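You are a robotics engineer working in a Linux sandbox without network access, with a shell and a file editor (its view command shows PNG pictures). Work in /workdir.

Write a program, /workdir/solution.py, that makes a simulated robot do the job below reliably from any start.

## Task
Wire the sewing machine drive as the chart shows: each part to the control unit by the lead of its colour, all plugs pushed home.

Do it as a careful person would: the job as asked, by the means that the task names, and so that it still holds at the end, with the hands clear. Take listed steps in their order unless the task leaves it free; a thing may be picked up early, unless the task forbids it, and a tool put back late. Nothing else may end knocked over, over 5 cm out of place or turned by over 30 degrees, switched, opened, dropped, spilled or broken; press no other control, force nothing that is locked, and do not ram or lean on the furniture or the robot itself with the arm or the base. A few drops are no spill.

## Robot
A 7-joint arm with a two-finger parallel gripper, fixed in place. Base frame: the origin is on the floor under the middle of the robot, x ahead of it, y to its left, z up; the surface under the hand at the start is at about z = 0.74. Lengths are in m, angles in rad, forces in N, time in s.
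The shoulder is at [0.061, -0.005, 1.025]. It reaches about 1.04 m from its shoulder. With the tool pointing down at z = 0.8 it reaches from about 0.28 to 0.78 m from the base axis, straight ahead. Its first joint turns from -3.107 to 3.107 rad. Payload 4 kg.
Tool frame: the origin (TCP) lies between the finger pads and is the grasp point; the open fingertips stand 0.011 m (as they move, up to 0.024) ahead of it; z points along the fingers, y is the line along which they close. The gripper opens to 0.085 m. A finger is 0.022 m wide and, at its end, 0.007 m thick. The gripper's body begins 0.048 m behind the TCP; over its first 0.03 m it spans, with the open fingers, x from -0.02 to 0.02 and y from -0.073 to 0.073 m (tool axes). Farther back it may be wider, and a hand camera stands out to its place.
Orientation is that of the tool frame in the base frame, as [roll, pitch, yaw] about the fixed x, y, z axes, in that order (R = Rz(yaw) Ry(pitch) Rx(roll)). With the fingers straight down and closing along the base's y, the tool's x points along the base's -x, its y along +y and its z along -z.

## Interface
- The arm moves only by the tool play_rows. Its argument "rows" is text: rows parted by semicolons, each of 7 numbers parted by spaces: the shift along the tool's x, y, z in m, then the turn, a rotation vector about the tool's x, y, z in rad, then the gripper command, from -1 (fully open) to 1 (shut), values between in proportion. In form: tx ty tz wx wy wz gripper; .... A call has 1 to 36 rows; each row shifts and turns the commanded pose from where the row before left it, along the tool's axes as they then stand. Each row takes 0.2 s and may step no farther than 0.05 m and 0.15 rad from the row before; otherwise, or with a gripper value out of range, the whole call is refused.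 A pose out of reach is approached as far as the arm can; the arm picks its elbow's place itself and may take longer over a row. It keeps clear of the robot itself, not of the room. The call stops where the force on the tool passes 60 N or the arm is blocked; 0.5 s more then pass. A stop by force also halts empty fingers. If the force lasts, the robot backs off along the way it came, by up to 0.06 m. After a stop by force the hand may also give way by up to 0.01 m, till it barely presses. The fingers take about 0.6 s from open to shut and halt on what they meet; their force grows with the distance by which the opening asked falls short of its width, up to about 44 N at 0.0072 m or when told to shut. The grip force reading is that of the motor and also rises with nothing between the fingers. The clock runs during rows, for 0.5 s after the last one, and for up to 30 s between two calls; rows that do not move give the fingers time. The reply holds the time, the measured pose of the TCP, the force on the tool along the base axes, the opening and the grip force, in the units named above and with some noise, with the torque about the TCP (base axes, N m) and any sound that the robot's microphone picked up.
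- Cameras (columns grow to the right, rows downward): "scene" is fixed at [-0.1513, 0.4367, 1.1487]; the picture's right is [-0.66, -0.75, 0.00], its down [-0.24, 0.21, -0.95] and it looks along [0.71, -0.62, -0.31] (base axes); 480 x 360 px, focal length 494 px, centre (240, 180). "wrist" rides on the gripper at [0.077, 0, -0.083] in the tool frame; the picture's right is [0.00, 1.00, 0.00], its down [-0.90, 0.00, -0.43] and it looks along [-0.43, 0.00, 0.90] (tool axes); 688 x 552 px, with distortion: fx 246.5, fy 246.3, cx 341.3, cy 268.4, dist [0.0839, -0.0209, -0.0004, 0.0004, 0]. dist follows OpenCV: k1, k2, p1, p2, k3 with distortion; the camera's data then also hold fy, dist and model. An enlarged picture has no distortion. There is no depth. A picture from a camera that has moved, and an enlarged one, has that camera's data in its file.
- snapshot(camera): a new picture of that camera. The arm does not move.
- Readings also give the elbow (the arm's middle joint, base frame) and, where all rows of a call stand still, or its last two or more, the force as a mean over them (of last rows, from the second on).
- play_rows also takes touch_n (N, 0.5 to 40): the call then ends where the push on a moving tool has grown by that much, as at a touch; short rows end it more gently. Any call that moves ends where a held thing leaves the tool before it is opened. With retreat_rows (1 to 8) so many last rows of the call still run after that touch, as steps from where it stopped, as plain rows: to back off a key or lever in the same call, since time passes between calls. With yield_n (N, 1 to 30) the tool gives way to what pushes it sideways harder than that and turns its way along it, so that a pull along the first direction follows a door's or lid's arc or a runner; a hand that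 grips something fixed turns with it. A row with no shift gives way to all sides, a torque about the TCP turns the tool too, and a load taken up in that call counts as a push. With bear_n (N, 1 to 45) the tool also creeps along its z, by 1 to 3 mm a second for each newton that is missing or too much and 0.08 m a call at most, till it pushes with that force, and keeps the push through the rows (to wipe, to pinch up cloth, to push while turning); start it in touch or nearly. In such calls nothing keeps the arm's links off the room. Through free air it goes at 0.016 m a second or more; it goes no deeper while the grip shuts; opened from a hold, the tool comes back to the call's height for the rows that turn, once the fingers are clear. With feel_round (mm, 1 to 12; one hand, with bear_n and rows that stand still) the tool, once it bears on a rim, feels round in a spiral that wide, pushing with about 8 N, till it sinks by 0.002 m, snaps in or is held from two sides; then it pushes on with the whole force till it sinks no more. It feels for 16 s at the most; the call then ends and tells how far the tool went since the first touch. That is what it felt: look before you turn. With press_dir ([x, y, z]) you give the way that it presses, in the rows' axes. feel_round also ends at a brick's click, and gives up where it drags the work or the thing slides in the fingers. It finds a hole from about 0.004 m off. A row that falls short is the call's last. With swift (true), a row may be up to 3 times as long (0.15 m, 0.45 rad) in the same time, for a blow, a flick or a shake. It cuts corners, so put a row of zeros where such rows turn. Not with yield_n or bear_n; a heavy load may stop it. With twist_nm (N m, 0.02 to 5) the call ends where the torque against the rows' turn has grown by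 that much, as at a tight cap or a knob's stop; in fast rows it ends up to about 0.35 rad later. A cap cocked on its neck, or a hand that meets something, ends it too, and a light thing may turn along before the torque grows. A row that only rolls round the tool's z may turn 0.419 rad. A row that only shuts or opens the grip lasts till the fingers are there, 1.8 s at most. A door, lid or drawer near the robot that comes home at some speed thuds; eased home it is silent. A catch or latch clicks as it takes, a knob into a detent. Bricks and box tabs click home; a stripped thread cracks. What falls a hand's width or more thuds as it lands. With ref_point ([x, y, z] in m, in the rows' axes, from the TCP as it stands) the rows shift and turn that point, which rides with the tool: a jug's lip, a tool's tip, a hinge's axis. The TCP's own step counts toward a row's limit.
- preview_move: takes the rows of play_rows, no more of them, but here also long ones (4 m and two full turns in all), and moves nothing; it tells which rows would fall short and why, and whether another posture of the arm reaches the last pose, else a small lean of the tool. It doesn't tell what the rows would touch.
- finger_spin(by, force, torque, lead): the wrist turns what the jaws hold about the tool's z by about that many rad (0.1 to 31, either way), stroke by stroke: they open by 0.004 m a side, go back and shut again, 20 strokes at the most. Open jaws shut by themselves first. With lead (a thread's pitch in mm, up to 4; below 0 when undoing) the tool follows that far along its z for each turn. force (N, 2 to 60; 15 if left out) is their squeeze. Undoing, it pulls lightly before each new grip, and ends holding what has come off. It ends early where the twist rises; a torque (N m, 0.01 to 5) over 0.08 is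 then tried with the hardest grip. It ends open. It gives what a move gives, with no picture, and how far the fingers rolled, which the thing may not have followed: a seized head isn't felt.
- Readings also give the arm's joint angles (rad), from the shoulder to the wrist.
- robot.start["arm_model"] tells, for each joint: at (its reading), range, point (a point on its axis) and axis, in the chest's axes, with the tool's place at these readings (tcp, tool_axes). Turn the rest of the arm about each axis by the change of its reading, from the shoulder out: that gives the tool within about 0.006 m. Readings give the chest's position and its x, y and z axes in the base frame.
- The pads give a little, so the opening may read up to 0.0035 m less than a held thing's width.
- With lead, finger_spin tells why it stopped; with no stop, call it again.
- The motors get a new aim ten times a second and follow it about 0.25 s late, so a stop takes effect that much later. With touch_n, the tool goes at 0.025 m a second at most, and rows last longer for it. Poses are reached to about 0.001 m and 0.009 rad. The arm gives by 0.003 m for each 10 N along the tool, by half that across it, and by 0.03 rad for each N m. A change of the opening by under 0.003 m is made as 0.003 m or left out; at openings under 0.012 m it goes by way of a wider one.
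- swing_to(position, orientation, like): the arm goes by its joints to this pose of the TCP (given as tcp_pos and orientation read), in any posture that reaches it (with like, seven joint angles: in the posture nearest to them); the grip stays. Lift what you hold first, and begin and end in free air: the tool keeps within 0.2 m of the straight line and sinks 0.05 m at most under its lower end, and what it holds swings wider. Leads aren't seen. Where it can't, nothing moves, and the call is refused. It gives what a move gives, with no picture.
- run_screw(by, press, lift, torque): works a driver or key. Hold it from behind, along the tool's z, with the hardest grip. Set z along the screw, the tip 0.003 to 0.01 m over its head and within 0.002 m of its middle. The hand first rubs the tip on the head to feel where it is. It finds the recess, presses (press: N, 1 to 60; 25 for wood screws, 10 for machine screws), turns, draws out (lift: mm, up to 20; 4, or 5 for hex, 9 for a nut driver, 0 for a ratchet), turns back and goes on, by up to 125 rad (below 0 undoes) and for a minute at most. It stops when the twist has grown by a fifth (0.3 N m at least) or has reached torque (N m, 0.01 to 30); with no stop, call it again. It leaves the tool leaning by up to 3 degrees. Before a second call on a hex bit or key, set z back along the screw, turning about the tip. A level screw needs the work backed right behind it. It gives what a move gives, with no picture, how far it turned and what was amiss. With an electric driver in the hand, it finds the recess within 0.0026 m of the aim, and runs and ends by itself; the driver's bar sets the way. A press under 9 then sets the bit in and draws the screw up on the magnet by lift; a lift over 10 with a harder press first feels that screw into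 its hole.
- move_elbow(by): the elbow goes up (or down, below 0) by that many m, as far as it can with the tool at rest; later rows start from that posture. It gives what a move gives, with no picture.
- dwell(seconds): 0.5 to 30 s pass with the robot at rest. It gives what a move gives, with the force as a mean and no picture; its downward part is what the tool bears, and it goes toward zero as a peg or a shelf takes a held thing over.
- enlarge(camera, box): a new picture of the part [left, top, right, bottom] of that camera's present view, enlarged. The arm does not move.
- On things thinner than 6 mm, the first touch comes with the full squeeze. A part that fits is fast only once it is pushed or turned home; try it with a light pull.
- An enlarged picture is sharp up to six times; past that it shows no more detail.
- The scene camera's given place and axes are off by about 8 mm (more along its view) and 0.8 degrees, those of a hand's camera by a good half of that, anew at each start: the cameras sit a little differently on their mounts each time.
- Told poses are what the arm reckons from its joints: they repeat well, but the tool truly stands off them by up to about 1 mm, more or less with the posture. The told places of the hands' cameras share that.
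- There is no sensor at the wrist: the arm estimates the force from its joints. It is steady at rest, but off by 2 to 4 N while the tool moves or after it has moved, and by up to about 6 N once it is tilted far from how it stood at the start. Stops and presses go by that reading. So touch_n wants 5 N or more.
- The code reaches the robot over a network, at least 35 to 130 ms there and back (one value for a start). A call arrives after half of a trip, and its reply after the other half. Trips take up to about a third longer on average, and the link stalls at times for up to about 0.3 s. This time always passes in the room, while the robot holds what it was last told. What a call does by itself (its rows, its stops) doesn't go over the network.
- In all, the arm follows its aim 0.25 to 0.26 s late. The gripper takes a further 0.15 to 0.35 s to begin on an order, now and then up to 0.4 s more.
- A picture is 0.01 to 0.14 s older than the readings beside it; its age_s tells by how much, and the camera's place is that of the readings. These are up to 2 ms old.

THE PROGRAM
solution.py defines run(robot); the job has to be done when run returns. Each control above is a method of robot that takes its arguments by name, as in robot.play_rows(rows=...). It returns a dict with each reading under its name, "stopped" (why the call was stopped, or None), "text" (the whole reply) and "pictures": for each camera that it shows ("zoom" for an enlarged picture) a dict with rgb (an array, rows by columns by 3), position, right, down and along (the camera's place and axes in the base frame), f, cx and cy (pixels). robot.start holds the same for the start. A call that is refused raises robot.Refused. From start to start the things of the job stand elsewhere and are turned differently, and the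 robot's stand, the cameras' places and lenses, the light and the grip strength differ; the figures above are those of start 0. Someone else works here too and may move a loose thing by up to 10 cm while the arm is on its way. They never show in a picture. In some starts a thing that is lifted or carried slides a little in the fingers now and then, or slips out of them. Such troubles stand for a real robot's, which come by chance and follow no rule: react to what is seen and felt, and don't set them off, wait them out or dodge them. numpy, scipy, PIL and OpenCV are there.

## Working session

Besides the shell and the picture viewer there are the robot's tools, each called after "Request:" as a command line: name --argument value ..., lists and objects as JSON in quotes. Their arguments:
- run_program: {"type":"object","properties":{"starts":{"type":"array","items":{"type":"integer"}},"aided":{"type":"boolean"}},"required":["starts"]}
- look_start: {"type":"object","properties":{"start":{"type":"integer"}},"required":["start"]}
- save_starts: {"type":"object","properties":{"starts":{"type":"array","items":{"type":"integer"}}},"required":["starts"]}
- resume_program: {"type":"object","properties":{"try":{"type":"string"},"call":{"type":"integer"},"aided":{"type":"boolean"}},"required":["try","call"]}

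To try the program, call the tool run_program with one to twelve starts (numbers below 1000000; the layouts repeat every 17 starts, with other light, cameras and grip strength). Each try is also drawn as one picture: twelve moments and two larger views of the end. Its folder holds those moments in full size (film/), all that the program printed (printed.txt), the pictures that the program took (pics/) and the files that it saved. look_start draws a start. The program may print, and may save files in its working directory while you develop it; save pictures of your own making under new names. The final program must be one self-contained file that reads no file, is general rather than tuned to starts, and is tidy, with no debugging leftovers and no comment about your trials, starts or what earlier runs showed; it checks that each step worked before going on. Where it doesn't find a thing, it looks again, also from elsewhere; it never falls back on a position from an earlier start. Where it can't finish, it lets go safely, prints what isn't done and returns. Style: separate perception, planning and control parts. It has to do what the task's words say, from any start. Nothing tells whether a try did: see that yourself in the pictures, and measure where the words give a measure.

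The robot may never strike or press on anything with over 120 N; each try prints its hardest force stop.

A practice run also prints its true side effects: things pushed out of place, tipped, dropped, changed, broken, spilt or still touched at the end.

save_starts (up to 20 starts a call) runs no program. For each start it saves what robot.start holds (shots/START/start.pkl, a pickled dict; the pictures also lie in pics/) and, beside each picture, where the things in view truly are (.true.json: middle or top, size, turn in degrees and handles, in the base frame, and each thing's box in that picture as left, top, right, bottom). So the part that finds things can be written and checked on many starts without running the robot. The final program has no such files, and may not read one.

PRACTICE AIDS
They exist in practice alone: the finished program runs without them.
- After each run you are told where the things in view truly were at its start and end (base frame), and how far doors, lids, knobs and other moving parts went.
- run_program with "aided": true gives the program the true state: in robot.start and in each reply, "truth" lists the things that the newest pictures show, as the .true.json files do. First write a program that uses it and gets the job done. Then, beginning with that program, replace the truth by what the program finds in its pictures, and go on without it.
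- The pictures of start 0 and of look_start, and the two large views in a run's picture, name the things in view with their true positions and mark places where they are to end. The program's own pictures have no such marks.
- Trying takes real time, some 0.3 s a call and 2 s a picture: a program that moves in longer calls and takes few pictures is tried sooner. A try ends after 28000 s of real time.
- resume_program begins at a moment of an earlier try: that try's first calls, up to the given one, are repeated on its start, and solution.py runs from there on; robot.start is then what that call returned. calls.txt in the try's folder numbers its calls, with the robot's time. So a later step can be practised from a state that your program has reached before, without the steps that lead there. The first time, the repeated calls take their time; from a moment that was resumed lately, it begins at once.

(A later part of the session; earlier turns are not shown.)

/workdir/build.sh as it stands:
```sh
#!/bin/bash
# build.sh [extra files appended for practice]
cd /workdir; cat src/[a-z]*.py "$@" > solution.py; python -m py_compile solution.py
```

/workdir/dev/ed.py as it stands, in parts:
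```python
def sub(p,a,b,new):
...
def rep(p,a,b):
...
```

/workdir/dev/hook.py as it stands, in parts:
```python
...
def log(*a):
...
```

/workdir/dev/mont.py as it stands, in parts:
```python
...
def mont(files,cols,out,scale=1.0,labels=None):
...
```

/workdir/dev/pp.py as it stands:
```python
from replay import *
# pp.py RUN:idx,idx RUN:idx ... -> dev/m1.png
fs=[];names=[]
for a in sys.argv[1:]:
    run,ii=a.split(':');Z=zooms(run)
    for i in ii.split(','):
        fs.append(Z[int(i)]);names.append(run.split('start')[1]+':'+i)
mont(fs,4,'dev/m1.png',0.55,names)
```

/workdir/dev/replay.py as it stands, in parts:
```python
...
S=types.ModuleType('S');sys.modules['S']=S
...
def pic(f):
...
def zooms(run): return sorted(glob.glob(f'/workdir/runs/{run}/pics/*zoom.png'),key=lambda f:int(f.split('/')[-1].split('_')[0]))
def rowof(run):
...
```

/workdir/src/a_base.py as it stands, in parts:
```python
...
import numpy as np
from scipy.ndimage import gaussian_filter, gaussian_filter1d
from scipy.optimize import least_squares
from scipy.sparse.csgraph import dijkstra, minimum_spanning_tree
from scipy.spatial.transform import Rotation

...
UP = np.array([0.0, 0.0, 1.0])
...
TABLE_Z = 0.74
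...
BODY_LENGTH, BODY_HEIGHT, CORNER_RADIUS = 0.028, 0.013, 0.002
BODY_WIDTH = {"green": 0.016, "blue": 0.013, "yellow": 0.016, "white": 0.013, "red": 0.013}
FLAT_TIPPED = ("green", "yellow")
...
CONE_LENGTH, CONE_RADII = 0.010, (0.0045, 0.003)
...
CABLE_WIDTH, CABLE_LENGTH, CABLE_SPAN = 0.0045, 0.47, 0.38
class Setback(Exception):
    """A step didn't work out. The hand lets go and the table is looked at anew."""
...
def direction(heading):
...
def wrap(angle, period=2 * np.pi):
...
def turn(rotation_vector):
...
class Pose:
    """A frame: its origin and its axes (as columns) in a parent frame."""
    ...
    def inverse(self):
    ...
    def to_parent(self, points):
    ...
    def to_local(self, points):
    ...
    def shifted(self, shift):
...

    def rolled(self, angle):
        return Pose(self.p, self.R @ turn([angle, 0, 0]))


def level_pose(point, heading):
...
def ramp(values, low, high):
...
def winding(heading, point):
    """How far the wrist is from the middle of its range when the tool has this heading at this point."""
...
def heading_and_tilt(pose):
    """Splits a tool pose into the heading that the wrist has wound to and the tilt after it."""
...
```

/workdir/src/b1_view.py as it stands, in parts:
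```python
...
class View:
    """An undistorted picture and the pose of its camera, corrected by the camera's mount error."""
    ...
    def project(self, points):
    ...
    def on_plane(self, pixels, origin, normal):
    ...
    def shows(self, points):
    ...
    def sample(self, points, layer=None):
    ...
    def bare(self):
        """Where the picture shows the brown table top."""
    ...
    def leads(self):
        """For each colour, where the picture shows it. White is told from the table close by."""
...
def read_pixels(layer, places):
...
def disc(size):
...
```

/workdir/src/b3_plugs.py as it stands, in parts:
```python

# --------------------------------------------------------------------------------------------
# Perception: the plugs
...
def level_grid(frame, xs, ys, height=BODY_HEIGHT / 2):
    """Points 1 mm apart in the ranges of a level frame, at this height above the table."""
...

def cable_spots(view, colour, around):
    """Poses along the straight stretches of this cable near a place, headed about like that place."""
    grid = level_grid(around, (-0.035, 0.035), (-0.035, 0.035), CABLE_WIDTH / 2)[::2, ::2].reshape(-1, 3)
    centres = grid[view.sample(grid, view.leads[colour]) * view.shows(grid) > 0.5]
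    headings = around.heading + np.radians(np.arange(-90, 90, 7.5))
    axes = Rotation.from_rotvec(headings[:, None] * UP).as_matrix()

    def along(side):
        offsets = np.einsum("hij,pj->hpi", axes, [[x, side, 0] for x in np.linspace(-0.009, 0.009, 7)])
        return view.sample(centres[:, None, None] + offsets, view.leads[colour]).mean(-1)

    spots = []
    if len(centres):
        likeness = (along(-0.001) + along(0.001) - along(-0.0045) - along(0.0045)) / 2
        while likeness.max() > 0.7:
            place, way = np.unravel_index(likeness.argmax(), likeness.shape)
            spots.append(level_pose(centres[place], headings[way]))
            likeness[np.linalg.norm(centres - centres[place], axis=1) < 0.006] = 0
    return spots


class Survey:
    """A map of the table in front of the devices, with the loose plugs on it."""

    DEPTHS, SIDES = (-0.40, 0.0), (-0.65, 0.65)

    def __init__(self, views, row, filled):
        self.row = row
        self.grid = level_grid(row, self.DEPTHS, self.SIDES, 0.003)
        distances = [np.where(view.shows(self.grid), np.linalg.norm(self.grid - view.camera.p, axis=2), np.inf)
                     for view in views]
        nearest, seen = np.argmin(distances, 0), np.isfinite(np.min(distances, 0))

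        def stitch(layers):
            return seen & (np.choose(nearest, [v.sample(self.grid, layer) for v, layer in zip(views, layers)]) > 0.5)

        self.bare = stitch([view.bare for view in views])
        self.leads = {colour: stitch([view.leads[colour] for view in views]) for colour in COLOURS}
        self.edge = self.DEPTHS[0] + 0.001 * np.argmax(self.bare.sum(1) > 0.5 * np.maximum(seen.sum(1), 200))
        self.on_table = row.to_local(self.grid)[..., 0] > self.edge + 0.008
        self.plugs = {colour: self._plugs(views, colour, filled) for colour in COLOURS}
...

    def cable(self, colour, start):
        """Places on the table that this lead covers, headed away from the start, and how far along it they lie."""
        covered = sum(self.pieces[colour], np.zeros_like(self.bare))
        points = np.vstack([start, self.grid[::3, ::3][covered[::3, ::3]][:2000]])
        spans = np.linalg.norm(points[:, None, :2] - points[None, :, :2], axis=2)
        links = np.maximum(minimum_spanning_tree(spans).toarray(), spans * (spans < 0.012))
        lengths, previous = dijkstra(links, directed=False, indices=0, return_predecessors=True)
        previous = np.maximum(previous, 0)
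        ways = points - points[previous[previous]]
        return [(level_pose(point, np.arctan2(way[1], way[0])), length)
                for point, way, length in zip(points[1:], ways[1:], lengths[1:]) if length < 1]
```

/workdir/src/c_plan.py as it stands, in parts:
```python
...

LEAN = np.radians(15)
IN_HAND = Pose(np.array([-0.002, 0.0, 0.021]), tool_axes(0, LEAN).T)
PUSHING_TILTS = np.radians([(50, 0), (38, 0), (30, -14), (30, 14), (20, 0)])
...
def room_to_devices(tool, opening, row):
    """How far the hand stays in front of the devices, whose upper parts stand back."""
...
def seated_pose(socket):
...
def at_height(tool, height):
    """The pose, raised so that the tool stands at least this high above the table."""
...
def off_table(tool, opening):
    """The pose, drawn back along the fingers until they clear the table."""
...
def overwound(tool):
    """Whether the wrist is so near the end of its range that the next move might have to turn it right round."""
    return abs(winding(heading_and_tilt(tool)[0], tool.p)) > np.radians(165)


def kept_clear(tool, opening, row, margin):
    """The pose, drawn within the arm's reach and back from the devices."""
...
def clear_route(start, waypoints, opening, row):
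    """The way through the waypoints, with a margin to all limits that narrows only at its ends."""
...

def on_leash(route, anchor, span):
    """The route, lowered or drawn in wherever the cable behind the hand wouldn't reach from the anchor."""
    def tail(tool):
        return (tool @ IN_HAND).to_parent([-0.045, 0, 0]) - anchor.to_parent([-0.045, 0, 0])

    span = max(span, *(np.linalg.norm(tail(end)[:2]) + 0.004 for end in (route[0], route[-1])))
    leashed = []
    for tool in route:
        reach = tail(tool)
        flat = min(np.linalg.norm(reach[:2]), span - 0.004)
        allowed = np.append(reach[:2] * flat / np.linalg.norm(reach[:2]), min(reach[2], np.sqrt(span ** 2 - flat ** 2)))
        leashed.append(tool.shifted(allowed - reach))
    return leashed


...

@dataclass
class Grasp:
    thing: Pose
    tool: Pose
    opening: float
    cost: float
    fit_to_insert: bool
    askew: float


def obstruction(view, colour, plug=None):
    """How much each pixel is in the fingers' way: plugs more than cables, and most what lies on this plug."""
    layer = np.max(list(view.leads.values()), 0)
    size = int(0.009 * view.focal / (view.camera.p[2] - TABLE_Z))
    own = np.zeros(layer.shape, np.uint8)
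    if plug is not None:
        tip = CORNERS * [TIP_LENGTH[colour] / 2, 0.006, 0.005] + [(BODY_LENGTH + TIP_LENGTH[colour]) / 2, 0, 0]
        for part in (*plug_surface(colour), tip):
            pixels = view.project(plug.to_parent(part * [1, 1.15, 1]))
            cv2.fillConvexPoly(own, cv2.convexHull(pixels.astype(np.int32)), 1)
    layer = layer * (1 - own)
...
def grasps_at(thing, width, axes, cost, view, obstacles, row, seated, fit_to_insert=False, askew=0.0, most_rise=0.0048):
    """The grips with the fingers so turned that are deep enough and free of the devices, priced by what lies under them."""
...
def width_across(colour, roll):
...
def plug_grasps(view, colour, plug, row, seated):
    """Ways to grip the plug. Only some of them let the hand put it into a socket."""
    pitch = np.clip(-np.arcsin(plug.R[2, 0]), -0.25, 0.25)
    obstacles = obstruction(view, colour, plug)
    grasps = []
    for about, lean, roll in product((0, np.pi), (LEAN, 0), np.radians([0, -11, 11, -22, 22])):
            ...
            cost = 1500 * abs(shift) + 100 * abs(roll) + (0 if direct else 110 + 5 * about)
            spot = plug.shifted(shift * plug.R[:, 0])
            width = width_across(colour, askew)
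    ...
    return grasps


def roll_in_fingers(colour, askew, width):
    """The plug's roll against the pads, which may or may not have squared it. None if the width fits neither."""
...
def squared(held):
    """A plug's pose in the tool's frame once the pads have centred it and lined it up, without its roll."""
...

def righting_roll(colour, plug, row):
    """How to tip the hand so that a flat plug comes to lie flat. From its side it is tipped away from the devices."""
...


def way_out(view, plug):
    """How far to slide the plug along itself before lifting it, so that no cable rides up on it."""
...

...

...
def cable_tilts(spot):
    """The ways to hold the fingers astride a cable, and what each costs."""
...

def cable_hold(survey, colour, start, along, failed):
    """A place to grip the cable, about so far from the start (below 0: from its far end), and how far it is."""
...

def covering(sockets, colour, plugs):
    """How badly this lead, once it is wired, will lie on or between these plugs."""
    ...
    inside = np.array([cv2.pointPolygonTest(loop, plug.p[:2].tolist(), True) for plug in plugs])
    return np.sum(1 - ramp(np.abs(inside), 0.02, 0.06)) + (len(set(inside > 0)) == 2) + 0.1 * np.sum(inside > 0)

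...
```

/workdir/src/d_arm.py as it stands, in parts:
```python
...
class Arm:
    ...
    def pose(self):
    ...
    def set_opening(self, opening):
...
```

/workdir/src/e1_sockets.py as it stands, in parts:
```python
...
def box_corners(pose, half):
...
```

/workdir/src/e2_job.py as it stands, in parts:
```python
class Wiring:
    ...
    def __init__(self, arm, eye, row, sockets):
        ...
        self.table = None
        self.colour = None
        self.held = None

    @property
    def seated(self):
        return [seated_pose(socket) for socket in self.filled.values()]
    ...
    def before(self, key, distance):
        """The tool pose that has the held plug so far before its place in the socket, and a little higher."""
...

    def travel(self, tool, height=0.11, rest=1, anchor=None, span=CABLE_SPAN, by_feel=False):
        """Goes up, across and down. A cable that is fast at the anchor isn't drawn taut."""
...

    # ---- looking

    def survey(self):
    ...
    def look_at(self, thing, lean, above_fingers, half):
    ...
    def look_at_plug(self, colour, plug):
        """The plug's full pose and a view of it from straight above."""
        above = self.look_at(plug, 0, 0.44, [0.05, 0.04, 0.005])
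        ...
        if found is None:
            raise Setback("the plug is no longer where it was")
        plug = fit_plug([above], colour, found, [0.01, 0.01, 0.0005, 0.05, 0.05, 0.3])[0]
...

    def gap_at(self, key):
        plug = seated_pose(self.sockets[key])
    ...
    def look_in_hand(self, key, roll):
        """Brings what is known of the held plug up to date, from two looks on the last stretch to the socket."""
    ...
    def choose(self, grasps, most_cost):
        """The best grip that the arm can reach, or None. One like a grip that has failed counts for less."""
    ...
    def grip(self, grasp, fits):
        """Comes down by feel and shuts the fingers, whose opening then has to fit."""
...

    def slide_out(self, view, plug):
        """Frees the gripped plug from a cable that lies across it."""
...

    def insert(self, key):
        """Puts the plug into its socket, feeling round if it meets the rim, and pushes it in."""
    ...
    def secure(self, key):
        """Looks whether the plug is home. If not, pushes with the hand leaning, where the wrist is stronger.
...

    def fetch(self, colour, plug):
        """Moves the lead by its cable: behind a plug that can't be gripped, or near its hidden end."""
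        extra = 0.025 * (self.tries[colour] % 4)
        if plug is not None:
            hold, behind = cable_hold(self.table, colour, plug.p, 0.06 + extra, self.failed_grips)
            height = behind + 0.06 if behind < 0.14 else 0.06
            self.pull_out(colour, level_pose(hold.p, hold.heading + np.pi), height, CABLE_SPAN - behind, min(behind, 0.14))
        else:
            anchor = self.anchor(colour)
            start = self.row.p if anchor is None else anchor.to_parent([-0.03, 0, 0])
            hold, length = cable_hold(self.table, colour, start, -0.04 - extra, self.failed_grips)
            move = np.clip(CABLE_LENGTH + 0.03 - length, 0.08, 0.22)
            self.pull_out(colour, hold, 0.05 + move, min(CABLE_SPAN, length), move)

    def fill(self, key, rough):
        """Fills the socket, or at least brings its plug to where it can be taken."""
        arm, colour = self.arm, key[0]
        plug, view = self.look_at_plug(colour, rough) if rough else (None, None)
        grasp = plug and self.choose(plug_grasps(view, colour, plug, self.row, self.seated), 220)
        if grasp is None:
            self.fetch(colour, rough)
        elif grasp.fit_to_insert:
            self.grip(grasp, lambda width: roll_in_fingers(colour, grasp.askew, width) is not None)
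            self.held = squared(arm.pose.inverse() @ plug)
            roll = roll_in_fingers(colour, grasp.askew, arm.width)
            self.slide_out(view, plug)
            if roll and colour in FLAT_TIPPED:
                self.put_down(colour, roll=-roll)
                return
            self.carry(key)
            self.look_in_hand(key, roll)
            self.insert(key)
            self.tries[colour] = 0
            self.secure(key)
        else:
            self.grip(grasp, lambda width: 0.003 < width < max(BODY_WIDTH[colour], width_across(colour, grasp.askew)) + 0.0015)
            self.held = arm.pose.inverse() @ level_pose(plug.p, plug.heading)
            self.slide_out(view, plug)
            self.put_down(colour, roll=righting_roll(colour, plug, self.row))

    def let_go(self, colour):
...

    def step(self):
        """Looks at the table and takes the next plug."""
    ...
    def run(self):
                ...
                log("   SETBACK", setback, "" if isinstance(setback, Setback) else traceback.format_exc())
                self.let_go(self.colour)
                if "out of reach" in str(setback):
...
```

```bash
cd /workdir && cat dev/replay.py; python dev/pp.py 025_start11:101,103,105,111,117,123 025_start12:106,108,110,160,172,176
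```

```text
import sys,glob,json,pickle,cv2,numpy as np,types
sys.path.insert(0,'/workdir/dev')
from mont import mont
np.set_printoptions(suppress=True,linewidth=220,precision=4)
S=types.ModuleType('S');sys.modules['S']=S
exec(compile(''.join(open(f).read() for f in sorted(glob.glob('/workdir/src/[a-z]*.py'))),'S','exec'),S.__dict__)
def pic(f):
    d=json.load(open(f[:-4]+'.json'));d['rgb']=cv2.imread(f)[:,:,::-1];return d
def zooms(run): return sorted(glob.glob(f'/workdir/runs/{run}/pics/*zoom.png'),key=lambda f:int(f.split('/')[-1].split('_')[0]))
def rowof(run):
    m,r,ex=pickle.load(open(f'/workdir/runs/{run}/row.pkl','rb'));return m,S.Pose(*r),{k:S.Pose(*v) for k,v in ex.items()}
def truth(st):
    T={}
    for c in('wrist','scene'):
        for t in json.load(open(f'/workdir/shots/{st}/pics/000_{c}.true.json'))['things']:
            if 'plug' in t['name']: T[(t['name'].split()[0],tuple(t['centre']))]=t['yaw']+90
    return T
def draw(im,v,colour,plug,col=(255,255,0)):
    pts,_=S.outline(v,colour,plug)
    for p in v.project(plug.to_parent(pts)): cv2.circle(im,tuple(np.round(p).astype(int)),1,col,-1)
def bgr(v): return np.ascontiguousarray(v.rgb[:,:,::-1].astype(np.uint8))
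```

View /workdir/dev/m1.png

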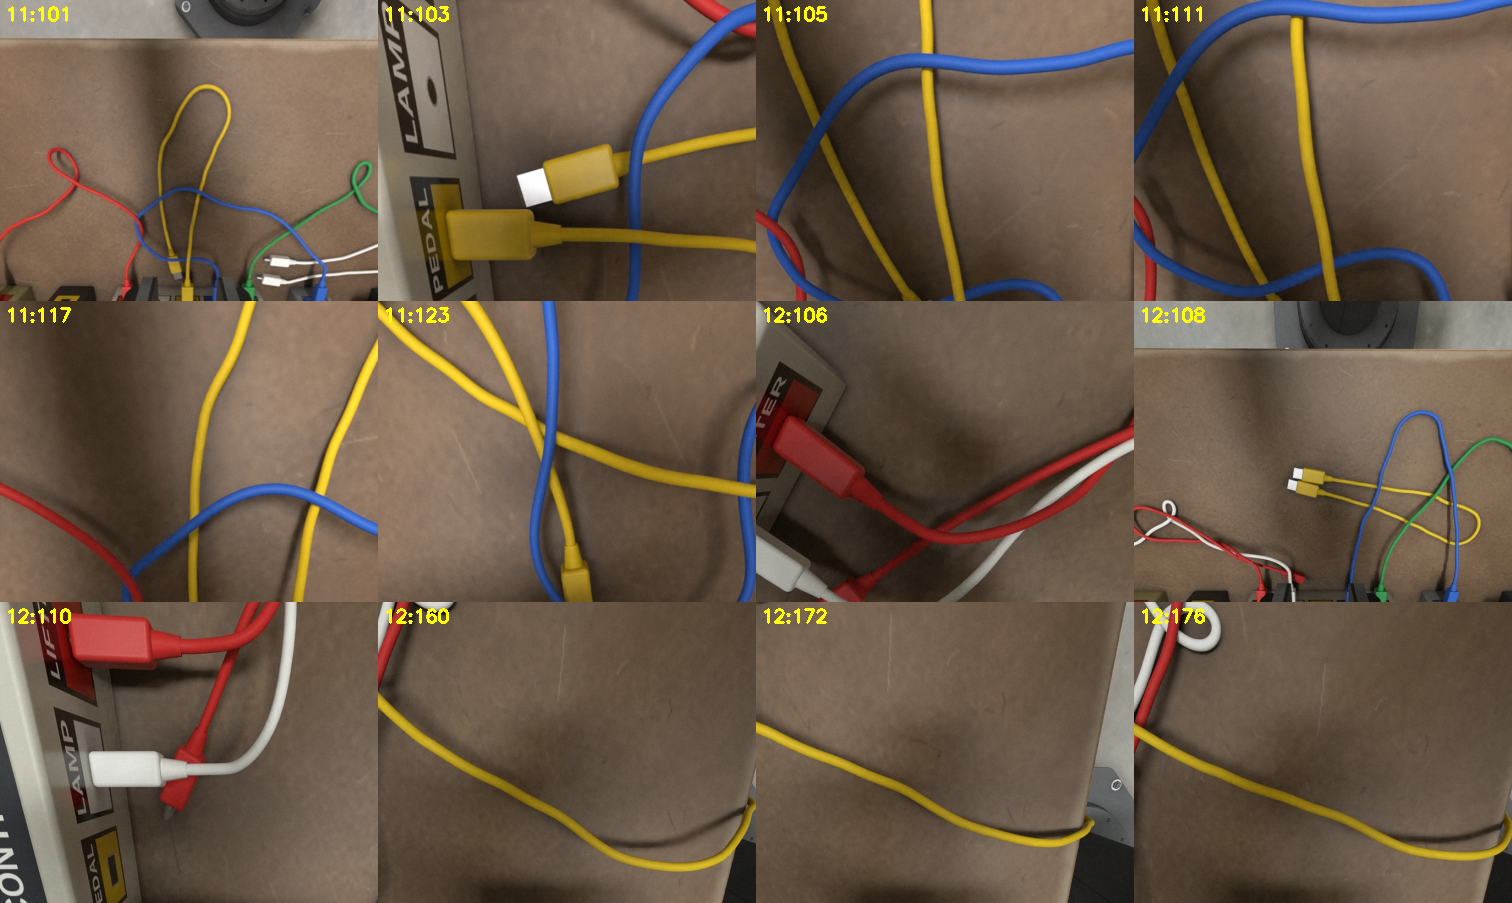

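```bash
cd /workdir && cp -r src src_025 && cat > dev/e26.py <<'E'
import sys; sys.path.insert(0,'/workdir/dev')
from ed import *
A,B,C,J='src/a_base.py','src/b3_plugs.py','src/c_plan.py','src/e2_job.py'
rep(A,"from scipy.sparse.csgraph import dijkstra, minimum_spanning_tree\n","")
rep(A,'''    def rolled(self, angle):''','''    def reversed(self):
        return Pose(self.p, self.R @ turn(UP * np.pi))

    def rolled(self, angle):''')
# ---- perception
sub(B,"def cable_spots(","class Survey:",'''def cable_spots(view, colour, around):
    """Poses on the table behind the straight stretches of this cable near a place, headed about like that place."""
    grid = level_grid(around, (-0.035, 0.035), (-0.035, 0.035), CABLE_WIDTH / 2)[::2, ::2].reshape(-1, 3)
    centres = grid[view.sample(grid, view.leads[colour]) * view.shows(grid) > 0.5]
    headings = around.heading + np.radians(np.arange(-90, 90, 7.5))
    axes = Rotation.from_rotvec(headings[:, None] * UP).as_matrix()

    def along(side):
        offsets = np.einsum("hij,pj->hpi", axes, [[x, side, 0] for x in np.linspace(-0.009, 0.009, 7)])
        return view.sample(centres[:, None, None] + offsets, view.leads[colour]).mean(-1)

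    spots = []
    if len(centres):
        likeness = (along(-0.001) + along(0.001) - along(-0.0045) - along(0.0045)) / 2
        while likeness.max() > 0.7:
            place, way = np.unravel_index(likeness.argmax(), likeness.shape)
            spots.append(level_pose(centres[place], headings[way]))
            likeness[np.linalg.norm(centres - centres[place], axis=1) < 0.006] = 0
    return spots


def at_cable_height(views, colour, spot):
    """The spot of the first view, moved up its line of sight to where the second view shows the cable, or None."""
    sight = views[0].camera.p - spot.p
    rises = np.arange(-0.016, 0.076, 0.002)
    points = spot.p + rises[:, None] * sight / sight[2]
    stretches = points[:, None] + np.linspace(-0.006, 0.006, 5)[:, None] * spot.R[:, 0]
    match = (views[1].sample(stretches, views[1].leads[colour]) * views[1].shows(stretches)).mean(1)
    runs, count = label(match > 0.6)
    for run in range(1, count + 1):
        point = points[runs == run].mean(0)
        if point[2] > TABLE_Z - 0.005 and np.ptp(rises[runs == run]) < 0.04:
            return Pose(point, spot.R) if point[2] > TABLE_Z + 0.008 else spot
    return None


def follow_line(worth, start, headings, stride, most_steps):
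    """The best smooth way over a picture of what each pixel is worth, as rows of column, row and heading."""
    bends = np.linspace(-0.45, 0.45, 9)
    ways = np.array([[[*start, heading]] for heading in headings])
    scores = peaks = np.zeros(len(ways))
    best, best_score = ways[0], 0
    while len(ways) and ways.shape[1] <= most_steps:
        heads = (ways[:, -1, 2:] + bends).ravel()
        parents = np.repeat(np.arange(len(ways)), len(bends))
        places = ways[parents, -1, :2] + stride * np.stack([np.cos(heads), np.sin(heads)], 1)
        scores = scores[parents] + read_pixels(worth, places[None])[0] - 1.5 * np.tile(bends, len(ways)) ** 2
        peaks, states = np.maximum(peaks[parents], scores), np.column_stack([places, heads])
        order = np.argsort(-scores)
        order = order[np.sort(np.unique(np.round(states[order] / [2, 2, 0.15]), axis=0, return_index=True)[1])]
        order = order[scores[order] > peaks[order] - 2][:200]
        ways, scores, peaks = np.hstack([ways[parents[order]], states[order, None]]), scores[order], peaks[order]
        if len(ways) and scores[0] > best_score:
            best, best_score = ways[0], scores[0]
    return best


''')
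rep(A,"import gaussian_filter, gaussian_filter1d","import gaussian_filter, gaussian_filter1d, label")
rep(B,'''    DEPTHS, SIDES = (-0.40, 0.0), (-0.65, 0.65)

    def __init__(self, views, row, filled):
        self.row = row
''','''    DEPTHS, SIDES, STRIDE = (-0.40, 0.0), (-0.65, 0.65), 0.004

    def __init__(self, views, row, filled):
        self.views, self.row = views, row
''')
sub(B,"    def cable(self, colour, start):",None,'''    def pixels(self, points):
        """The map's column and row at these points."""
        return (self.row.to_local(points)[..., 1::-1] - [self.SIDES[0], self.DEPTHS[0]]) * 1000

    def room(self, points):
        """How far the bare table reaches round these points."""
        return read_pixels(cv2.distanceTransform(self.bare.astype(np.uint8), cv2.DIST_L2, 5), self.pixels(points)) / 1000

    def trace(self, colour, start, spread=0.4):
        """Poses a stride apart along a lead from the start on, straight through crossings, as far as it shows."""
        view = min(self.views, key=lambda view: np.linalg.norm(view.camera.p - start.p))
        near = view.shows(self.grid)
        layers = {name: gaussian_filter(np.where(near, view.sample(self.grid, view.leads[name]), layer) * self.on_table, 1.2)
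                  for name, layer in self.leads.items()}
        worth = np.maximum(layers[colour], 0.5 * sum(layers.values())) - 0.5
        worth[[0, -1]] = worth[:, [0, -1]] = -1
        origin = self.pixels(view.on_plane(view.project(start.p), self.grid[0, 0], UP))
        across = self.row.heading + np.pi / 2
        way = follow_line(worth.astype(np.float32), origin, across - start.heading + np.arange(-spread, spread + 0.1, 0.2),
                          self.STRIDE * 1000, CABLE_LENGTH / self.STRIDE)
        return [level_pose(self.grid[0, 0] + self.row.R @ [line, column, 0] / 1000, across - heading)
                for column, line, heading in way]

    def loose_end(self, colour, anchor):
        """The course of a lead whose loose plug doesn't show, from where it vanishes, and how much of it is hidden there."""
        if anchor is not None:
            course = self.trace(colour, cable_start(anchor))
        elif self.pieces[colour]:
            points = self.grid[cv2.erode(max(self.pieces[colour], key=np.sum).astype(np.uint8), disc(3)) > 0]
            course = self.trace(colour, level_pose(points[len(points) // 2], 0), np.pi)
            course = self.trace(colour, course[-1].reversed())
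        else:
            return [], 0.0
        hidden = CABLE_LENGTH + BODY_LENGTH - len(course) * self.STRIDE
        return [pose.reversed() for pose in course[::-1]], hidden / (2 if anchor is None else 1)
''')
rep(B,"def cable_spots(",'''def cable_start(plug):
    """The pose, headed along the cable, where it leaves the plug."""
    return level_pose(plug.to_parent([-BODY_LENGTH / 2 - CONE_LENGTH, 0, 0]), plug.heading + np.pi)


def cable_spots(''')
E
python dev/e26.py && cat > dev/t20.py <<'E'
from replay import *
import re
S.log=lambda *a:None
# t20.py RUN:map,map ... -> traces
def surveys(run):
    out={};pics=[];filled={};
    m,row,so=rowof(run);Z=zooms(run)
    for l in open(f'/workdir/runs/{run}/log.txt'):
        k=re.match(r'\s+\[pic (\d+)',l)
        if k: pics.append(int(k.group(1)))
        k=re.match(r"\s+RESULT \('(\w+)', '(\w+)'\) (\S+)",l)
        if k and k.group(3)!='None': filled[k.group(1),k.group(2)]=so[k.group(1),k.group(2)]
        k=re.match(r'\s+map (\d+)',l)
        if k: out[int(k.group(1))]=(lambda p=pics[-3:],f=dict(filled):(S.Survey([S.View(pic(Z[i]),m) for i in p],row,f),f))
    return out
def image(s):
    im=np.where(s.bare[...,None],np.uint8([60,80,100]),np.uint8([0,0,0]))
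    for c,k in dict(white=(255,255,255),green=(0,200,0),blue=(255,120,40),yellow=(0,230,230),red=(40,40,255)).items(): im[s.leads[c]]=k
    return im
if __name__=='__main__':
    ims=[];names=[]
    for a in sys.argv[1:]:
        run,ii,c=a.split(':');sv=surveys(run)
        for i in ii.split(','):
            s,f=sv[int(i)]();im=image(s)
            anchor=next((S.seated_pose(v) for k,v in f.items() if k[0]==c),None)
            cs=[(s.trace(c,S.cable_start(p)),(255,0,255),0) for p in s.plugs[c][:1]]
            co,h=s.loose_end(c,anchor);cs.append((co,(255,255,0),3))
            print(a,i,[len(x[0])*4 for x in cs],'hidden %.3f'%h)
            for co,k,o in cs:
                for j,p in enumerate(co):
                    cv2.circle(im,tuple((s.pixels(p.p)+o).round().astype(int)),5 if j==0 else 1,k,-1)
            ims.append(im[::-1,::-1][:340,250:1050].copy());names.append(run.split('start')[1]+':'+i)
    mont(ims,3,'/workdir/dev/m1.png',0.62,names)
E
cd dev && time python t20.py 025_start11:11,14,20:yellow 025_start11:26,29,0:white 025_start12:8,11,12:red 025_start12:22,23,49:yellow
```

```text
025_start11:11,14,20:yellow 11 [472, 472] hidden 0.026
025_start11:11,14,20:yellow 14 [472, 472] hidden 0.026
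025_start11:11,14,20:yellow 20 [472, 472] hidden 0.026
025_start11:26,29,0:white 26 [472, 472] hidden 0.026
025_start11:26,29,0:white 29 [472, 472] hidden 0.026
025_start11:26,29,0:white 0 [472, 472] hidden 0.013
025_start12:8,11,12:red 8 [472, 312] hidden 0.093
025_start12:8,11,12:red 11 [472, 472] hidden 0.026
025_start12:8,11,12:red 12 [472, 472] hidden 0.026
025_start12:22,23,49:yellow 22 [288] hidden 0.210
025_start12:22,23,49:yellow 23 [228] hidden 0.270
025_start12:22,23,49:yellow 49 [256] hidden 0.242
real	0m16.996s
user	0m17.208s
sys	0m0.596s
```

View /workdir/dev/m1.png

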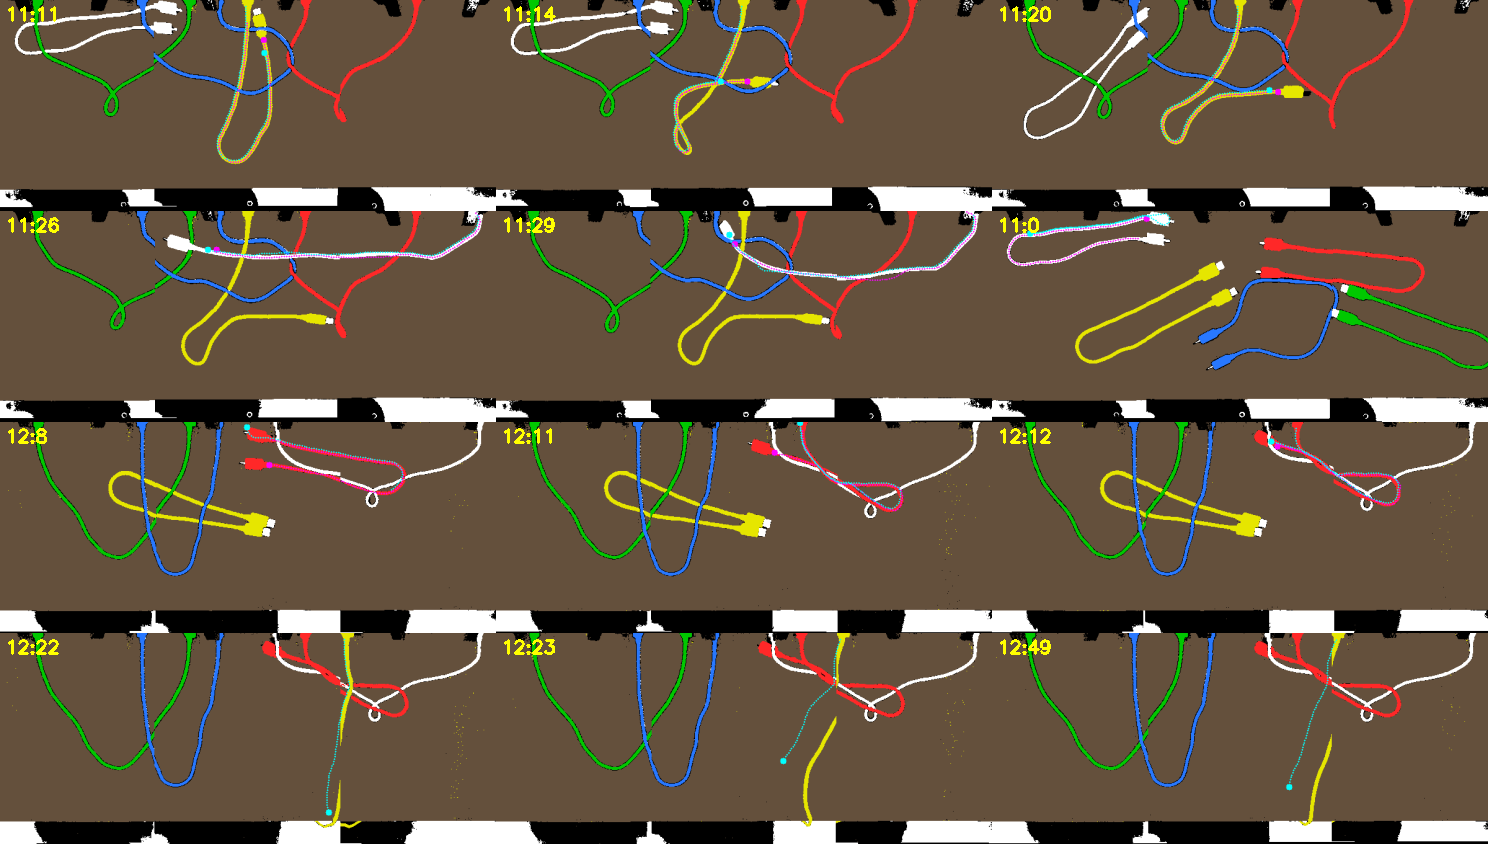

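```bash
cd /workdir && cat > dev/e27.py <<'E'
import sys; sys.path.insert(0,'/workdir/dev')
from ed import *
A,B,C,J='src/a_base.py','src/b3_plugs.py','src/c_plan.py','src/e2_job.py'
sub(B,"    def trace(self","    def loose_end",'''    def trace(self, colour, start, spread=0.4):
        """Poses a stride apart along a lead from the start on, straight through crossings, as far as it shows.

        A raised cable jumps where two views meet, so each view in turn is used for all that it shows.
        """
        across = self.row.heading + np.pi / 2
        headings = across - start.heading + np.arange(-spread, spread + 0.1, 0.2)
        ways = []
        for view in sorted(self.views, key=lambda view: np.linalg.norm(view.camera.p - start.p))[:2]:
            shown = view.shows(self.grid)
            layers = {name: np.where(shown, view.sample(self.grid, view.leads[name]), layer) * self.on_table
                      for name, layer in self.leads.items()}
            worth = gaussian_filter(np.maximum(layers[colour], 0.5 * sum(layers.values())), 1.2) - 0.5
            worth[[0, -1]] = worth[:, [0, -1]] = -1
            origin = self.pixels(view.on_plane(view.project(start.p), self.grid[0, 0], UP))
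            ways.append(follow_line(worth, origin, headings, self.STRIDE * 1000, CABLE_LENGTH / self.STRIDE))
        way = ways[1] if len(ways[1]) > len(ways[0]) + 5 else ways[0]
        return [level_pose(self.grid[0, 0] + self.row.R @ [line, column, 0] / 1000, across - heading)
                for column, line, heading in way]

''')
# ---- planning
rep(C,"LEAN = np.radians(15)\n","LEAN, MOST_TIPPING, MOST_WINDING = np.radians([15, 54, 165])\n")
rep(C,"tool.p)) > np.radians(165)","tool.p)) > MOST_WINDING")
sub(C,"def on_leash(","# -----------------------------------------------------------",'''@dataclass
class Leash:
    """A cable that is fast at the anchor and spans no more than this to its tail, a point in the tool's frame."""
    anchor: np.ndarray
    tail: np.ndarray
    span: float

    def limit(self, route):
        """The route, lowered or drawn in wherever the cable wouldn't reach."""
        span = max(self.span, np.linalg.norm((route[-1].to_parent(self.tail) - self.anchor)[:2]) + 0.004)
        leashed = []
        for tool in route:
            reach = tool.to_parent(self.tail) - self.anchor
            flat = min(np.linalg.norm(reach[:2]), span - 0.004)
            rise = min(reach[2], np.sqrt(span ** 2 - flat ** 2))
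            leashed.append(tool.shifted(np.append(reach[:2] * flat / np.linalg.norm(reach[:2]), rise) - reach))
        return leashed


''')
rep(C,"spot = plug.shifted(shift * plug.R[:, 0])","spot = level_pose(plug.p + shift * plug.R[:, 0], plug.heading).rolled(roll)")
sub(C,"def righting_roll(","def way_out(",'''def righting_roll(colour, askew, width, tries):
    """How far to tip the hand so that a flat plug comes to lie flat. From its side, both ways are tried in turn."""
    if colour not in FLAT_TIPPED or abs(askew) < 0.3 or abs(width - BODY_WIDTH[colour]) < 0.0015:
        return 0.0
    if abs(askew) > 1.3 or abs(width - BODY_HEIGHT) < 0.0015:
        return MOST_TIPPING * (-1) ** (tries // 2)
    return np.clip(-askew, -MOST_TIPPING, MOST_TIPPING)


''')
sub(C,"def cable_hold(","def covering(",'''def cable_hold(survey, course, along, failed):
    """A place to grip the cable, about so far along its course and headed back, and how far along it is."""
    def cost(item):
        spot, length = item
        return abs(length - along) + 0.1 * sum(np.linalg.norm((spot.p - pose.p)[:2]) < 0.03 for pose in failed)

    spots = [(spot.reversed(), index * survey.STRIDE) for index, spot in enumerate(course)
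             if survey.row.to_local(spot.p)[0] > survey.edge + 0.03 and index * survey.STRIDE < CABLE_LENGTH - 0.15]
    for spot, length in sorted(spots, key=cost):
        if any(room_to_devices(Pose(spot.p + 0.023 * UP, axes), 0.018, survey.row) > 0.006 for axes, _ in cable_tilts(spot)):
            return spot, length
    raise Setback("no free stretch of the lead is in sight")


def second_viewpoint(tool, spot, opening, row):
    """A pose beside the first, across the cable, from which its height shows."""
    sides = [kept_clear(tool.shifted(side * spot.R[:, 1]), opening, row, 0.008) for side in (0.05, -0.05)]
    return max(sides, key=lambda side: abs((side.p - tool.p) @ spot.R[:, 1]))


def cable_grasps(views, colour, around, row, seated):
    """Ways to grip the cable near a place, and in line with it. A raised cable is taken deeper in the fingers."""
    obstacles = obstruction(views[0], colour)
    grasps = []
    for spot in filter(None, (at_cable_height(views, colour, spot) for spot in cable_spots(views[0], colour, around))):
        along, across, _ = np.abs(around.to_local(spot.p))
        astray = 1000 * along + 3000 * across + 40 * abs(wrap(spot.heading - around.heading))
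        spot = spot.shifted(-UP * min(0.007, spot.p[2] - TABLE_Z - CABLE_WIDTH / 2))
        for axes, cost in cable_tilts(spot):
            grasps += grasps_at(spot, CABLE_WIDTH + 0.003, axes, cost + astray, views[0], obstacles, row, seated, most_rise=0.01)
    return grasps


def free_place(survey, start, leash, trail=0.0, least_move=0.04):
    """Where to take a plug from the start, or its cable so far ahead of it, for the plug to lie with room around it."""
    away = survey.grid - np.append(start[:2], survey.grid[0, 0, 2])
    distance = np.linalg.norm(away, axis=2) + 1e-6
    move = np.maximum(distance - trail, 0)
    lying = survey.grid - away * (1 - move / distance)[..., None]
    depth = survey.row.to_local(lying)[..., 0]
    hand_depth, hand_side, _ = np.moveaxis(survey.row.to_local(survey.grid), -1, 0)
    excesses = [(6, 0.035 - survey.room(lying)), (3, least_move - move), (3, depth + 0.1), (3, survey.edge + 0.1 - depth),
                (10, hand_depth + 0.09), (10, survey.edge + 0.04 - hand_depth), (3, np.abs(hand_side) - 0.36)]
    if leash is not None:
        excesses.append((20, np.linalg.norm(survey.grid - leash.anchor, axis=2) - leash.span + (0.01 if trail else 0.05)))
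    cost = move + sum(weight * np.maximum(excess, 0) for weight, excess in excesses)
    return np.append(survey.grid.reshape(-1, 3)[cost.argmin(), :2], TABLE_Z + BODY_HEIGHT / 2)


def handy_swing(plug, row, tipped):
    """How far to turn a plug that is put down: towards the row, or for tipping so that the hand leans along the row."""
    off, spread = (wrap(plug.heading - row.heading, np.pi), 0.4) if tipped else (wrap(plug.heading - row.heading), 1.5)
    return np.clip(off, -spread, spread) - off


def laid_at(place, thing, tool, swing):
    """The held thing's pose at the place, turned by the swing as far as the cable and the wrist allow."""
    wound = winding(heading_and_tilt(tool)[0], place)
    return level_pose(place, thing.heading + np.clip(wound + np.clip(swing, -1.2, 1.2), -MOST_WINDING, MOST_WINDING) - wound)


''')
rep(C,'''    return np.sum(1 - ramp(np.abs(inside), 0.02, 0.06)) + (len(set(inside > 0)) == 2) + 0.1 * np.sum(inside > 0)''',
'''    to_sockets = np.array([np.linalg.norm((ends - plug.p)[:, :2], axis=1).min() for plug in plugs])
    return (np.sum(1 - ramp(np.abs(inside), 0.02, 0.06)) + np.sum(1 - ramp(to_sockets, 0.05, 0.09))
            + (len(set(inside > 0)) == 2) + 0.1 * np.sum(inside > 0))''')
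# ---- job
rep(J,"        self.held = None\n\n    @property","        self.held = None\n        self.leash = None\n\n    @property")
sub(J,"    def travel(self","    # ---- looking",'''    def travel(self, tool, height=0.11, rest=1, by_feel=False):
        """Goes up, across and down, without drawing a leash taut."""
        start = self.arm.pose
        route = clear_route(start, [at_height(start, height), at_height(tool, height), tool], self.arm.width, self.row)
        if self.leash:
            route = self.leash.limit(route)
        reason = self.arm.move(*route, rest=rest, **({"touch_n": 14} if by_feel or self.leash else {}))
        if reason:
            raise Setback(reason)

    def haul(self, tool, high, low, by_feel=True):
        """Takes the held thing high over the other leads. If its cable snags, it is drawn along low instead."""
        try:
            self.travel(tool, high, by_feel=by_feel)
        except Setback:
            log("   low carry")
            self.arm.move(at_height(self.arm.pose.shifted(-0.06 * UP), 0.06))
            self.travel(tool, low, by_feel=True)

    def release(self, opening):
        """Opens and draws the fingers out along themselves, wider once they are up, so that no cable comes along.

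        Tipped fingers first slide out level from under the plug, so that it falls flat.
        """
        arm = self.arm
        arm.set_opening(opening)
        self.held = self.leash = None
        if abs(arm.pose.R[2, 1]) > 0.55:
            arm.move(arm.pose.shifted(-0.025 * arm.pose.R[:, 2] * [1, 1, 0]), stride=0.003, touch_n=10)
        arm.move(arm.pose.shifted(-0.015 * arm.pose.R[:, 2]), stride=0.008)
        arm.opening = 0.03
        arm.move(kept_clear(arm.pose.shifted(-0.05 * arm.pose.R[:, 2]), arm.opening, self.row, 0.002), stride=0.0125)

''')
rep(J,'''        """The plug's full pose and a view of it from straight above."""''','''        """The plug's full pose, or None if it doesn't show well, and a view of it from straight above."""''')
rep(J,'''            raise Setback("the plug is no longer where it was")''','''            log("   unseen")
            return None, above''')
rep(J,'''    def gap_at(self''','''    def look_at_cable(self, spot):
        """A view of the place from straight above, and one from beside that."""
        above = self.look_at(spot, 0, 0.44, [0.055, 0.055, 0.005])
        self.travel(second_viewpoint(self.arm.pose, spot, self.arm.width, self.row), rest=2)
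        return above, self.eye.look_at(box_corners(spot.shifted(0.025 * UP), [0.045, 0.045, 0.025]))

    def gap_at(self''')
sub(J,"    def slide_out(","    def insert(",'''    def take_up(self, colour, thing, behind, trail):
        """Notes the pose of what is held, the point so far behind it where the cable leaves, and how much cable trails."""
        anchor = self.anchor(colour)
        self.held = thing
        if anchor is not None:
            self.leash = Leash(anchor.to_parent([-0.045, 0, 0]), thing.to_parent([-behind, 0, 0]), CABLE_SPAN + 0.045 - behind - trail)

    def slide_out(self, view, plug):
        """Frees the gripped plug from a cable that lies across it."""
        slide = way_out(view, plug)
        if slide:
            log("   slide", slide)
            tool = self.arm.pose.shifted(slide * direction(plug.heading) + 0.004 * UP)
            self.arm.move(kept_clear(tool, self.arm.width, self.row, 0.002), stride=0.005, touch_n=8)

    def put_down(self, place, height=0.09):
        """Lays what the hand holds at the place, or as near to it as the cable comes."""
        arm = self.arm
        opening = arm.width + 0.008
        tool = kept_clear(off_table(place @ self.held.inverse(), opening), opening, self.row, 0.008)
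        log("   put down at", (self.row.to_local(place.p) * 1000).round(), round(np.degrees(wrap(place.heading - self.row.heading))), "roll %.0f" % np.degrees(place.roll))
        try:
            self.haul(tool.shifted(UP * 0.025), height, 0.05)
        except Setback:
            below = Pose(np.append(arm.pose.p[:2], tool.p[2]), arm.pose.R)
            tool = kept_clear(off_table(below, opening), opening, self.row, 0.008)
        arm.move(tool, stride=0.005, touch_n=6)
        self.release(opening)

    def lay_aside(self, roll=0.0, least_move=0.04):
        """Lays the held plug in a free place near by, with the hand tipped by the roll."""
        plug = self.arm.pose @ self.held
        place = free_place(self.table, plug.p, self.leash, least_move=least_move)
        self.put_down(laid_at(place, plug, self.arm.pose, handy_swing(plug, self.row, abs(roll) > 0.5)).rolled(roll))

    def carry(self, key):
        """Takes the plug to its socket, high unless its cable runs under a wired lead."""
        tool = self.before(key, 0.12)
        if any(self.anchor(other) for other in self.table.over[key[0]]):
            log("   low carry")
            self.travel(tool, 0.12, by_feel=True)
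        else:
            self.haul(tool, 0.3 if self.leash else 0.2, 0.12, by_feel=False)

''')
sub(J,"    def fetch(","    def step(",'''    def fetch(self, colour, plug):
        """Draws a plug that can't be gripped, or doesn't show, into the open by its cable."""
        arm, table = self.arm, self.table
        if plug is None:
            course, beyond = table.loose_end(colour, self.anchor(colour))
        else:
            course, beyond = table.trace(colour, cable_start(plug)), BODY_LENGTH / 2 + CONE_LENGTH
        hold, behind = cable_hold(table, course, 0.04 + 0.025 * (self.tries[colour] % 4), self.failed_grips)
        grasp = self.choose(cable_grasps(self.look_at_cable(hold), colour, hold, self.row, self.seated), 280)
        if grasp is None:
            self.failed_grips.append(hold)
            raise Setback("no way to grip the cable")
        trail, end = behind + beyond, (plug or course[0]).p
        log("   cable trail %.3f beyond %.3f height %.3f" % (trail, beyond, grasp.thing.p[2] - TABLE_Z))
        self.grip(grasp, lambda width: 0.0002 < width < 0.007)
        self.take_up(colour, arm.pose.inverse() @ grasp.thing, 0.0, trail)
        place = free_place(table, end, self.leash, min(trail, 0.25))
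        swing = wrap(np.arctan2(*(end - place)[1::-1]) - grasp.thing.heading)
        self.put_down(laid_at(place, grasp.thing, arm.pose, swing), min(trail + 0.03, 0.25))

    def fill(self, key, rough):
        """Fills the socket, or at least brings its plug to where it can be taken."""
        arm, colour = self.arm, key[0]
        plug, view = self.look_at_plug(colour, rough) if rough else (None, None)
        grasp = plug and self.choose(plug_grasps(view, colour, plug, self.row, self.seated), 220)
        if grasp is None:
            self.fetch(colour, rough if plug or self.tries[colour] % 3 else None)
            return
        widest = max(BODY_WIDTH[colour], width_across(colour, grasp.askew)) + 0.0015
        self.grip(grasp, lambda width: 0.003 < width < widest)
        roll = roll_in_fingers(colour, grasp.askew, arm.width) if grasp.fit_to_insert else None
        ready = roll is not None and not (roll and colour in FLAT_TIPPED)
        held = arm.pose.inverse() @ (plug if ready else Pose(plug.p, grasp.thing.R))
        self.take_up(colour, squared(held) if ready else held, 0.045, 0.0)
        self.slide_out(view, plug)
        if not ready:
            self.lay_aside(righting_roll(colour, grasp.askew, arm.width, self.tries[colour]))
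            return
        self.carry(key)
        self.look_in_hand(key, roll)
        self.insert(key)
        self.tries[colour] = 0
        self.secure(key)

    def let_go(self):
        """Puts down whatever the hand still holds and lifts it clear."""
        if self.held is not None and self.arm.width > 0.003:
            self.lay_aside(least_move=0)
        else:
            self.release(min(self.arm.width + 0.01, 0.03))

''')
rep(J,"self.let_go(self.colour)","self.let_go()")
rep(J,"        self.colour = None\n","")
rep(J,"self.colour","colour")
E
python dev/e27.py && ./build.sh dev/hook.py && cd dev && python t20.py 025_start12:22,23,49:yellow && cat mkx.py x2.py; grep -n "" ../runs/025_start11/calls.txt | sed -n 60,130p | cut -c1-100
```

```text
025_start12:22,23,49:yellow 22 [288] hidden 0.210
025_start12:22,23,49:yellow 23 [312] hidden 0.186
025_start12:22,23,49:yellow 49 [300] hidden 0.198
# mkx.py RUN FILE : builds solution.py = sources + hook + saved sockets of RUN + FILE
import sys,pickle,subprocess,numpy as np
run,f=sys.argv[1:3]
m,r,ex=pickle.load(open(f'/workdir/runs/{run}/row.pkl','rb'))
L=lambda a:'np.array(%r)'%(np.asarray(a).tolist(),)
lens=pickle.load(open('/workdir/shots/%s/start.pkl'%(int(run.split('start')[1]) if int(run.split('start')[1])<37 else 0),'rb'))['pictures']['wrist']
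s='\nMOUNT=%s\nROW=Pose(%s,%s)\nSOCKETS={%s}\n'%(L(m),L(r[0]),L(r[1]),','.join('%r:Pose(%s,%s)'%(k,L(v[0]),L(v[1])) for k,v in ex.items()))
s+='''
def setup(robot):
    arm=Arm(robot); eye=Eye(arm); eye.mount=MOUNT
    if "wrist" not in robot.start.get("pictures",{}):
        robot.start.setdefault("pictures",{})["wrist"]=dict(f=%r,cx=%r,cy=%r,rgb=np.zeros((552,688,3)))
    arm.opening = 0.0 if arm.reading["grip_force"]>15 else arm.width
    return arm,eye,Wiring(arm,eye,ROW,SOCKETS)
'''%(float(lens['f']),float(lens['cx']),float(lens['cy']))
open('/tmp/_x.py','w').write(s+' '.join('%s;'%a for a in sys.argv[3:])+'\n')
subprocess.run(['/workdir/build.sh','dev/hook.py','/tmp/_x.py',f])

def trace(arm, goal, socket, f0, name=""):
    r = arm.reading
    log("  ", name, ((arm.pose.p - goal.p) @ socket.R * 1000).round(1), np.degrees(socket.R.T @ goal.R @ turn_between(goal.R, arm.pose.R)).round(1), ((arm.force - f0) @ socket.R).round(0), "w %.1f" % (arm.width * 1000), "SNAP" * arm.snaps)

def behind_pose(socket, gap, lean, roll):
    R = tool_axes(socket.heading, lean, roll)
    corner = socket.to_parent([-gap - BODY_LENGTH - 0.003, 0, 0])
    return Pose(corner - R @ [-0.011, 0, 0.0215], R)

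def push2(arm, goal, socket, f0, most=46, step=0.003):
    way = socket.R[:, 0]; asked = np.zeros(6); s0 = arm.snaps; after = 0
    for _ in range(16):
        load = arm.force - f0
        side = load - way * (load @ way)
        d = np.append(step * way + SIDE * side, ROT * arm.pose.R @ turn_between(arm.pose.R, goal.R))
        asked += d
        if arm.move(Pose(arm.pose.p + d[:3], turn(d[3:]) @ arm.pose.R), rest=2):
            asked[:] = 0; trace(arm, goal, socket, f0, "stopped"); return
        trace(arm, goal, socket, f0)
        after += arm.snaps > s0
        if -(arm.force - f0) @ way > most or after > 2: break
    log("asked", asked)
    return asked

def run(robot):
  arm, eye, w = setup(robot)
  for KEY, GAP, LEANX, ROLL in JOBS:
    socket = SOCKETS[KEY]
    arm.snaps = 0
    log(KEY, w.gap_at(KEY))
    tool = behind_pose(socket, GAP, np.radians(LEANX), np.radians(ROLL))
    arm.opening = 0.02
    w.travel(tool.shifted(-0.025 * tool.R[:, 2]), 0.1)
    log(arm.arrive(tool), arm.reading["joint angles"])
    f0 = arm.force; p0 = arm.pose
    arm.set_opening(0.0)
    trace(arm, tool, socket, f0, "shut")
    asked = push2(arm, tool, socket, f0)
    eye.look_at(box_corners(seated_pose(socket), [0.035, 0.025, 0.01]))
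    if asked is not None:
        back = arm.pose.p - p0.p - asked[:3]
        arm.move(Pose(arm.pose.p + back, turn(-asked[3:]) @ arm.pose.R), stride=0.01, rest=2)
    trace(arm, tool, socket, f0, "eased")
    w.release(0.02)
    log(w.gap_at(KEY))
60:60 74.4 s enlarge
61:61 77.6 s play_rows
62:62 77.7 s enlarge
63:63 80.9 s play_rows
64:64 80.9 s enlarge
65:65 83.3 s preview_move
66:66 86.7 s play_rows
67:67 86.7 s enlarge
68:68 86.9 s preview_move
69:69 89.0 s play_rows
70:70 89.1 s enlarge
71:71 89.5 s preview_move
72:72 91.5 s play_rows
73:73 92.4 s play_rows
74:74 94.0 s play_rows
75:75 95.1 s play_rows
76:76 99.9 s play_rows
77:77 101.5 s play_rows
78:78 101.5 s enlarge
79:79 105.3 s play_rows
80:80 105.4 s enlarge
81:81 108.6 s play_rows
82:82 109.8 s play_rows
83:83 112.2 s play_rows
84:84 113.4 s play_rows
85:85 114.5 s play_rows
86:86 115.7 s play_rows
87:87 116.8 s play_rows
88:88 118.0 s play_rows
89:89 119.2 s play_rows
90:90 120.4 s play_rows
91:91 121.4 s play_rows
92:92 122.7 s play_rows
93:93 124.5 s play_rows
94:94 124.6 s enlarge
95:95 128.1 s play_rows
96:96 128.1 s enlarge
97:97 131.5 s play_rows
98:98 131.6 s enlarge
99:99 134.7 s play_rows
100:100 134.8 s enlarge
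101:101 136.6 s preview_move
102:102 140.0 s play_rows
103:103 140.0 s enlarge
104:104 140.2 s preview_move
105:105 142.3 s play_rows
106:106 142.4 s enlarge
107:107 142.8 s preview_move
108:108 144.4 s play_rows
109:109 145.3 s play_rows
110:110 146.3 s play_rows
111:111 147.9 s play_rows
112:112 149.2 s play_rows
113:113 155.8 s play_rows
114:114 157.5 s play_rows
115:115 159.0 s play_rows
116:116 160.0 s play_rows
117:117 161.3 s play_rows
118:118 166.5 s play_rows
119:119 166.6 s enlarge
120:120 169.8 s play_rows
121:121 169.8 s enlarge
122:122 173.2 s play_rows
123:123 173.2 s enlarge
124:124 178.2 s play_rows
125:125 183.6 s swing_to
126:126 191.8 s swing_to
127:127 196.4 s swing_to
128:128 196.5 s preview_move
129:129 200.3 s play_rows
130:130 200.3 s enlarge
```

```bash
cd /workdir && sed -i 's/lambda width: 0.003 < width < widest/lambda width: 0.005 < width < widest/' src/e2_job.py && ./build.sh dev/hook.py
```

```text
(no output)
```

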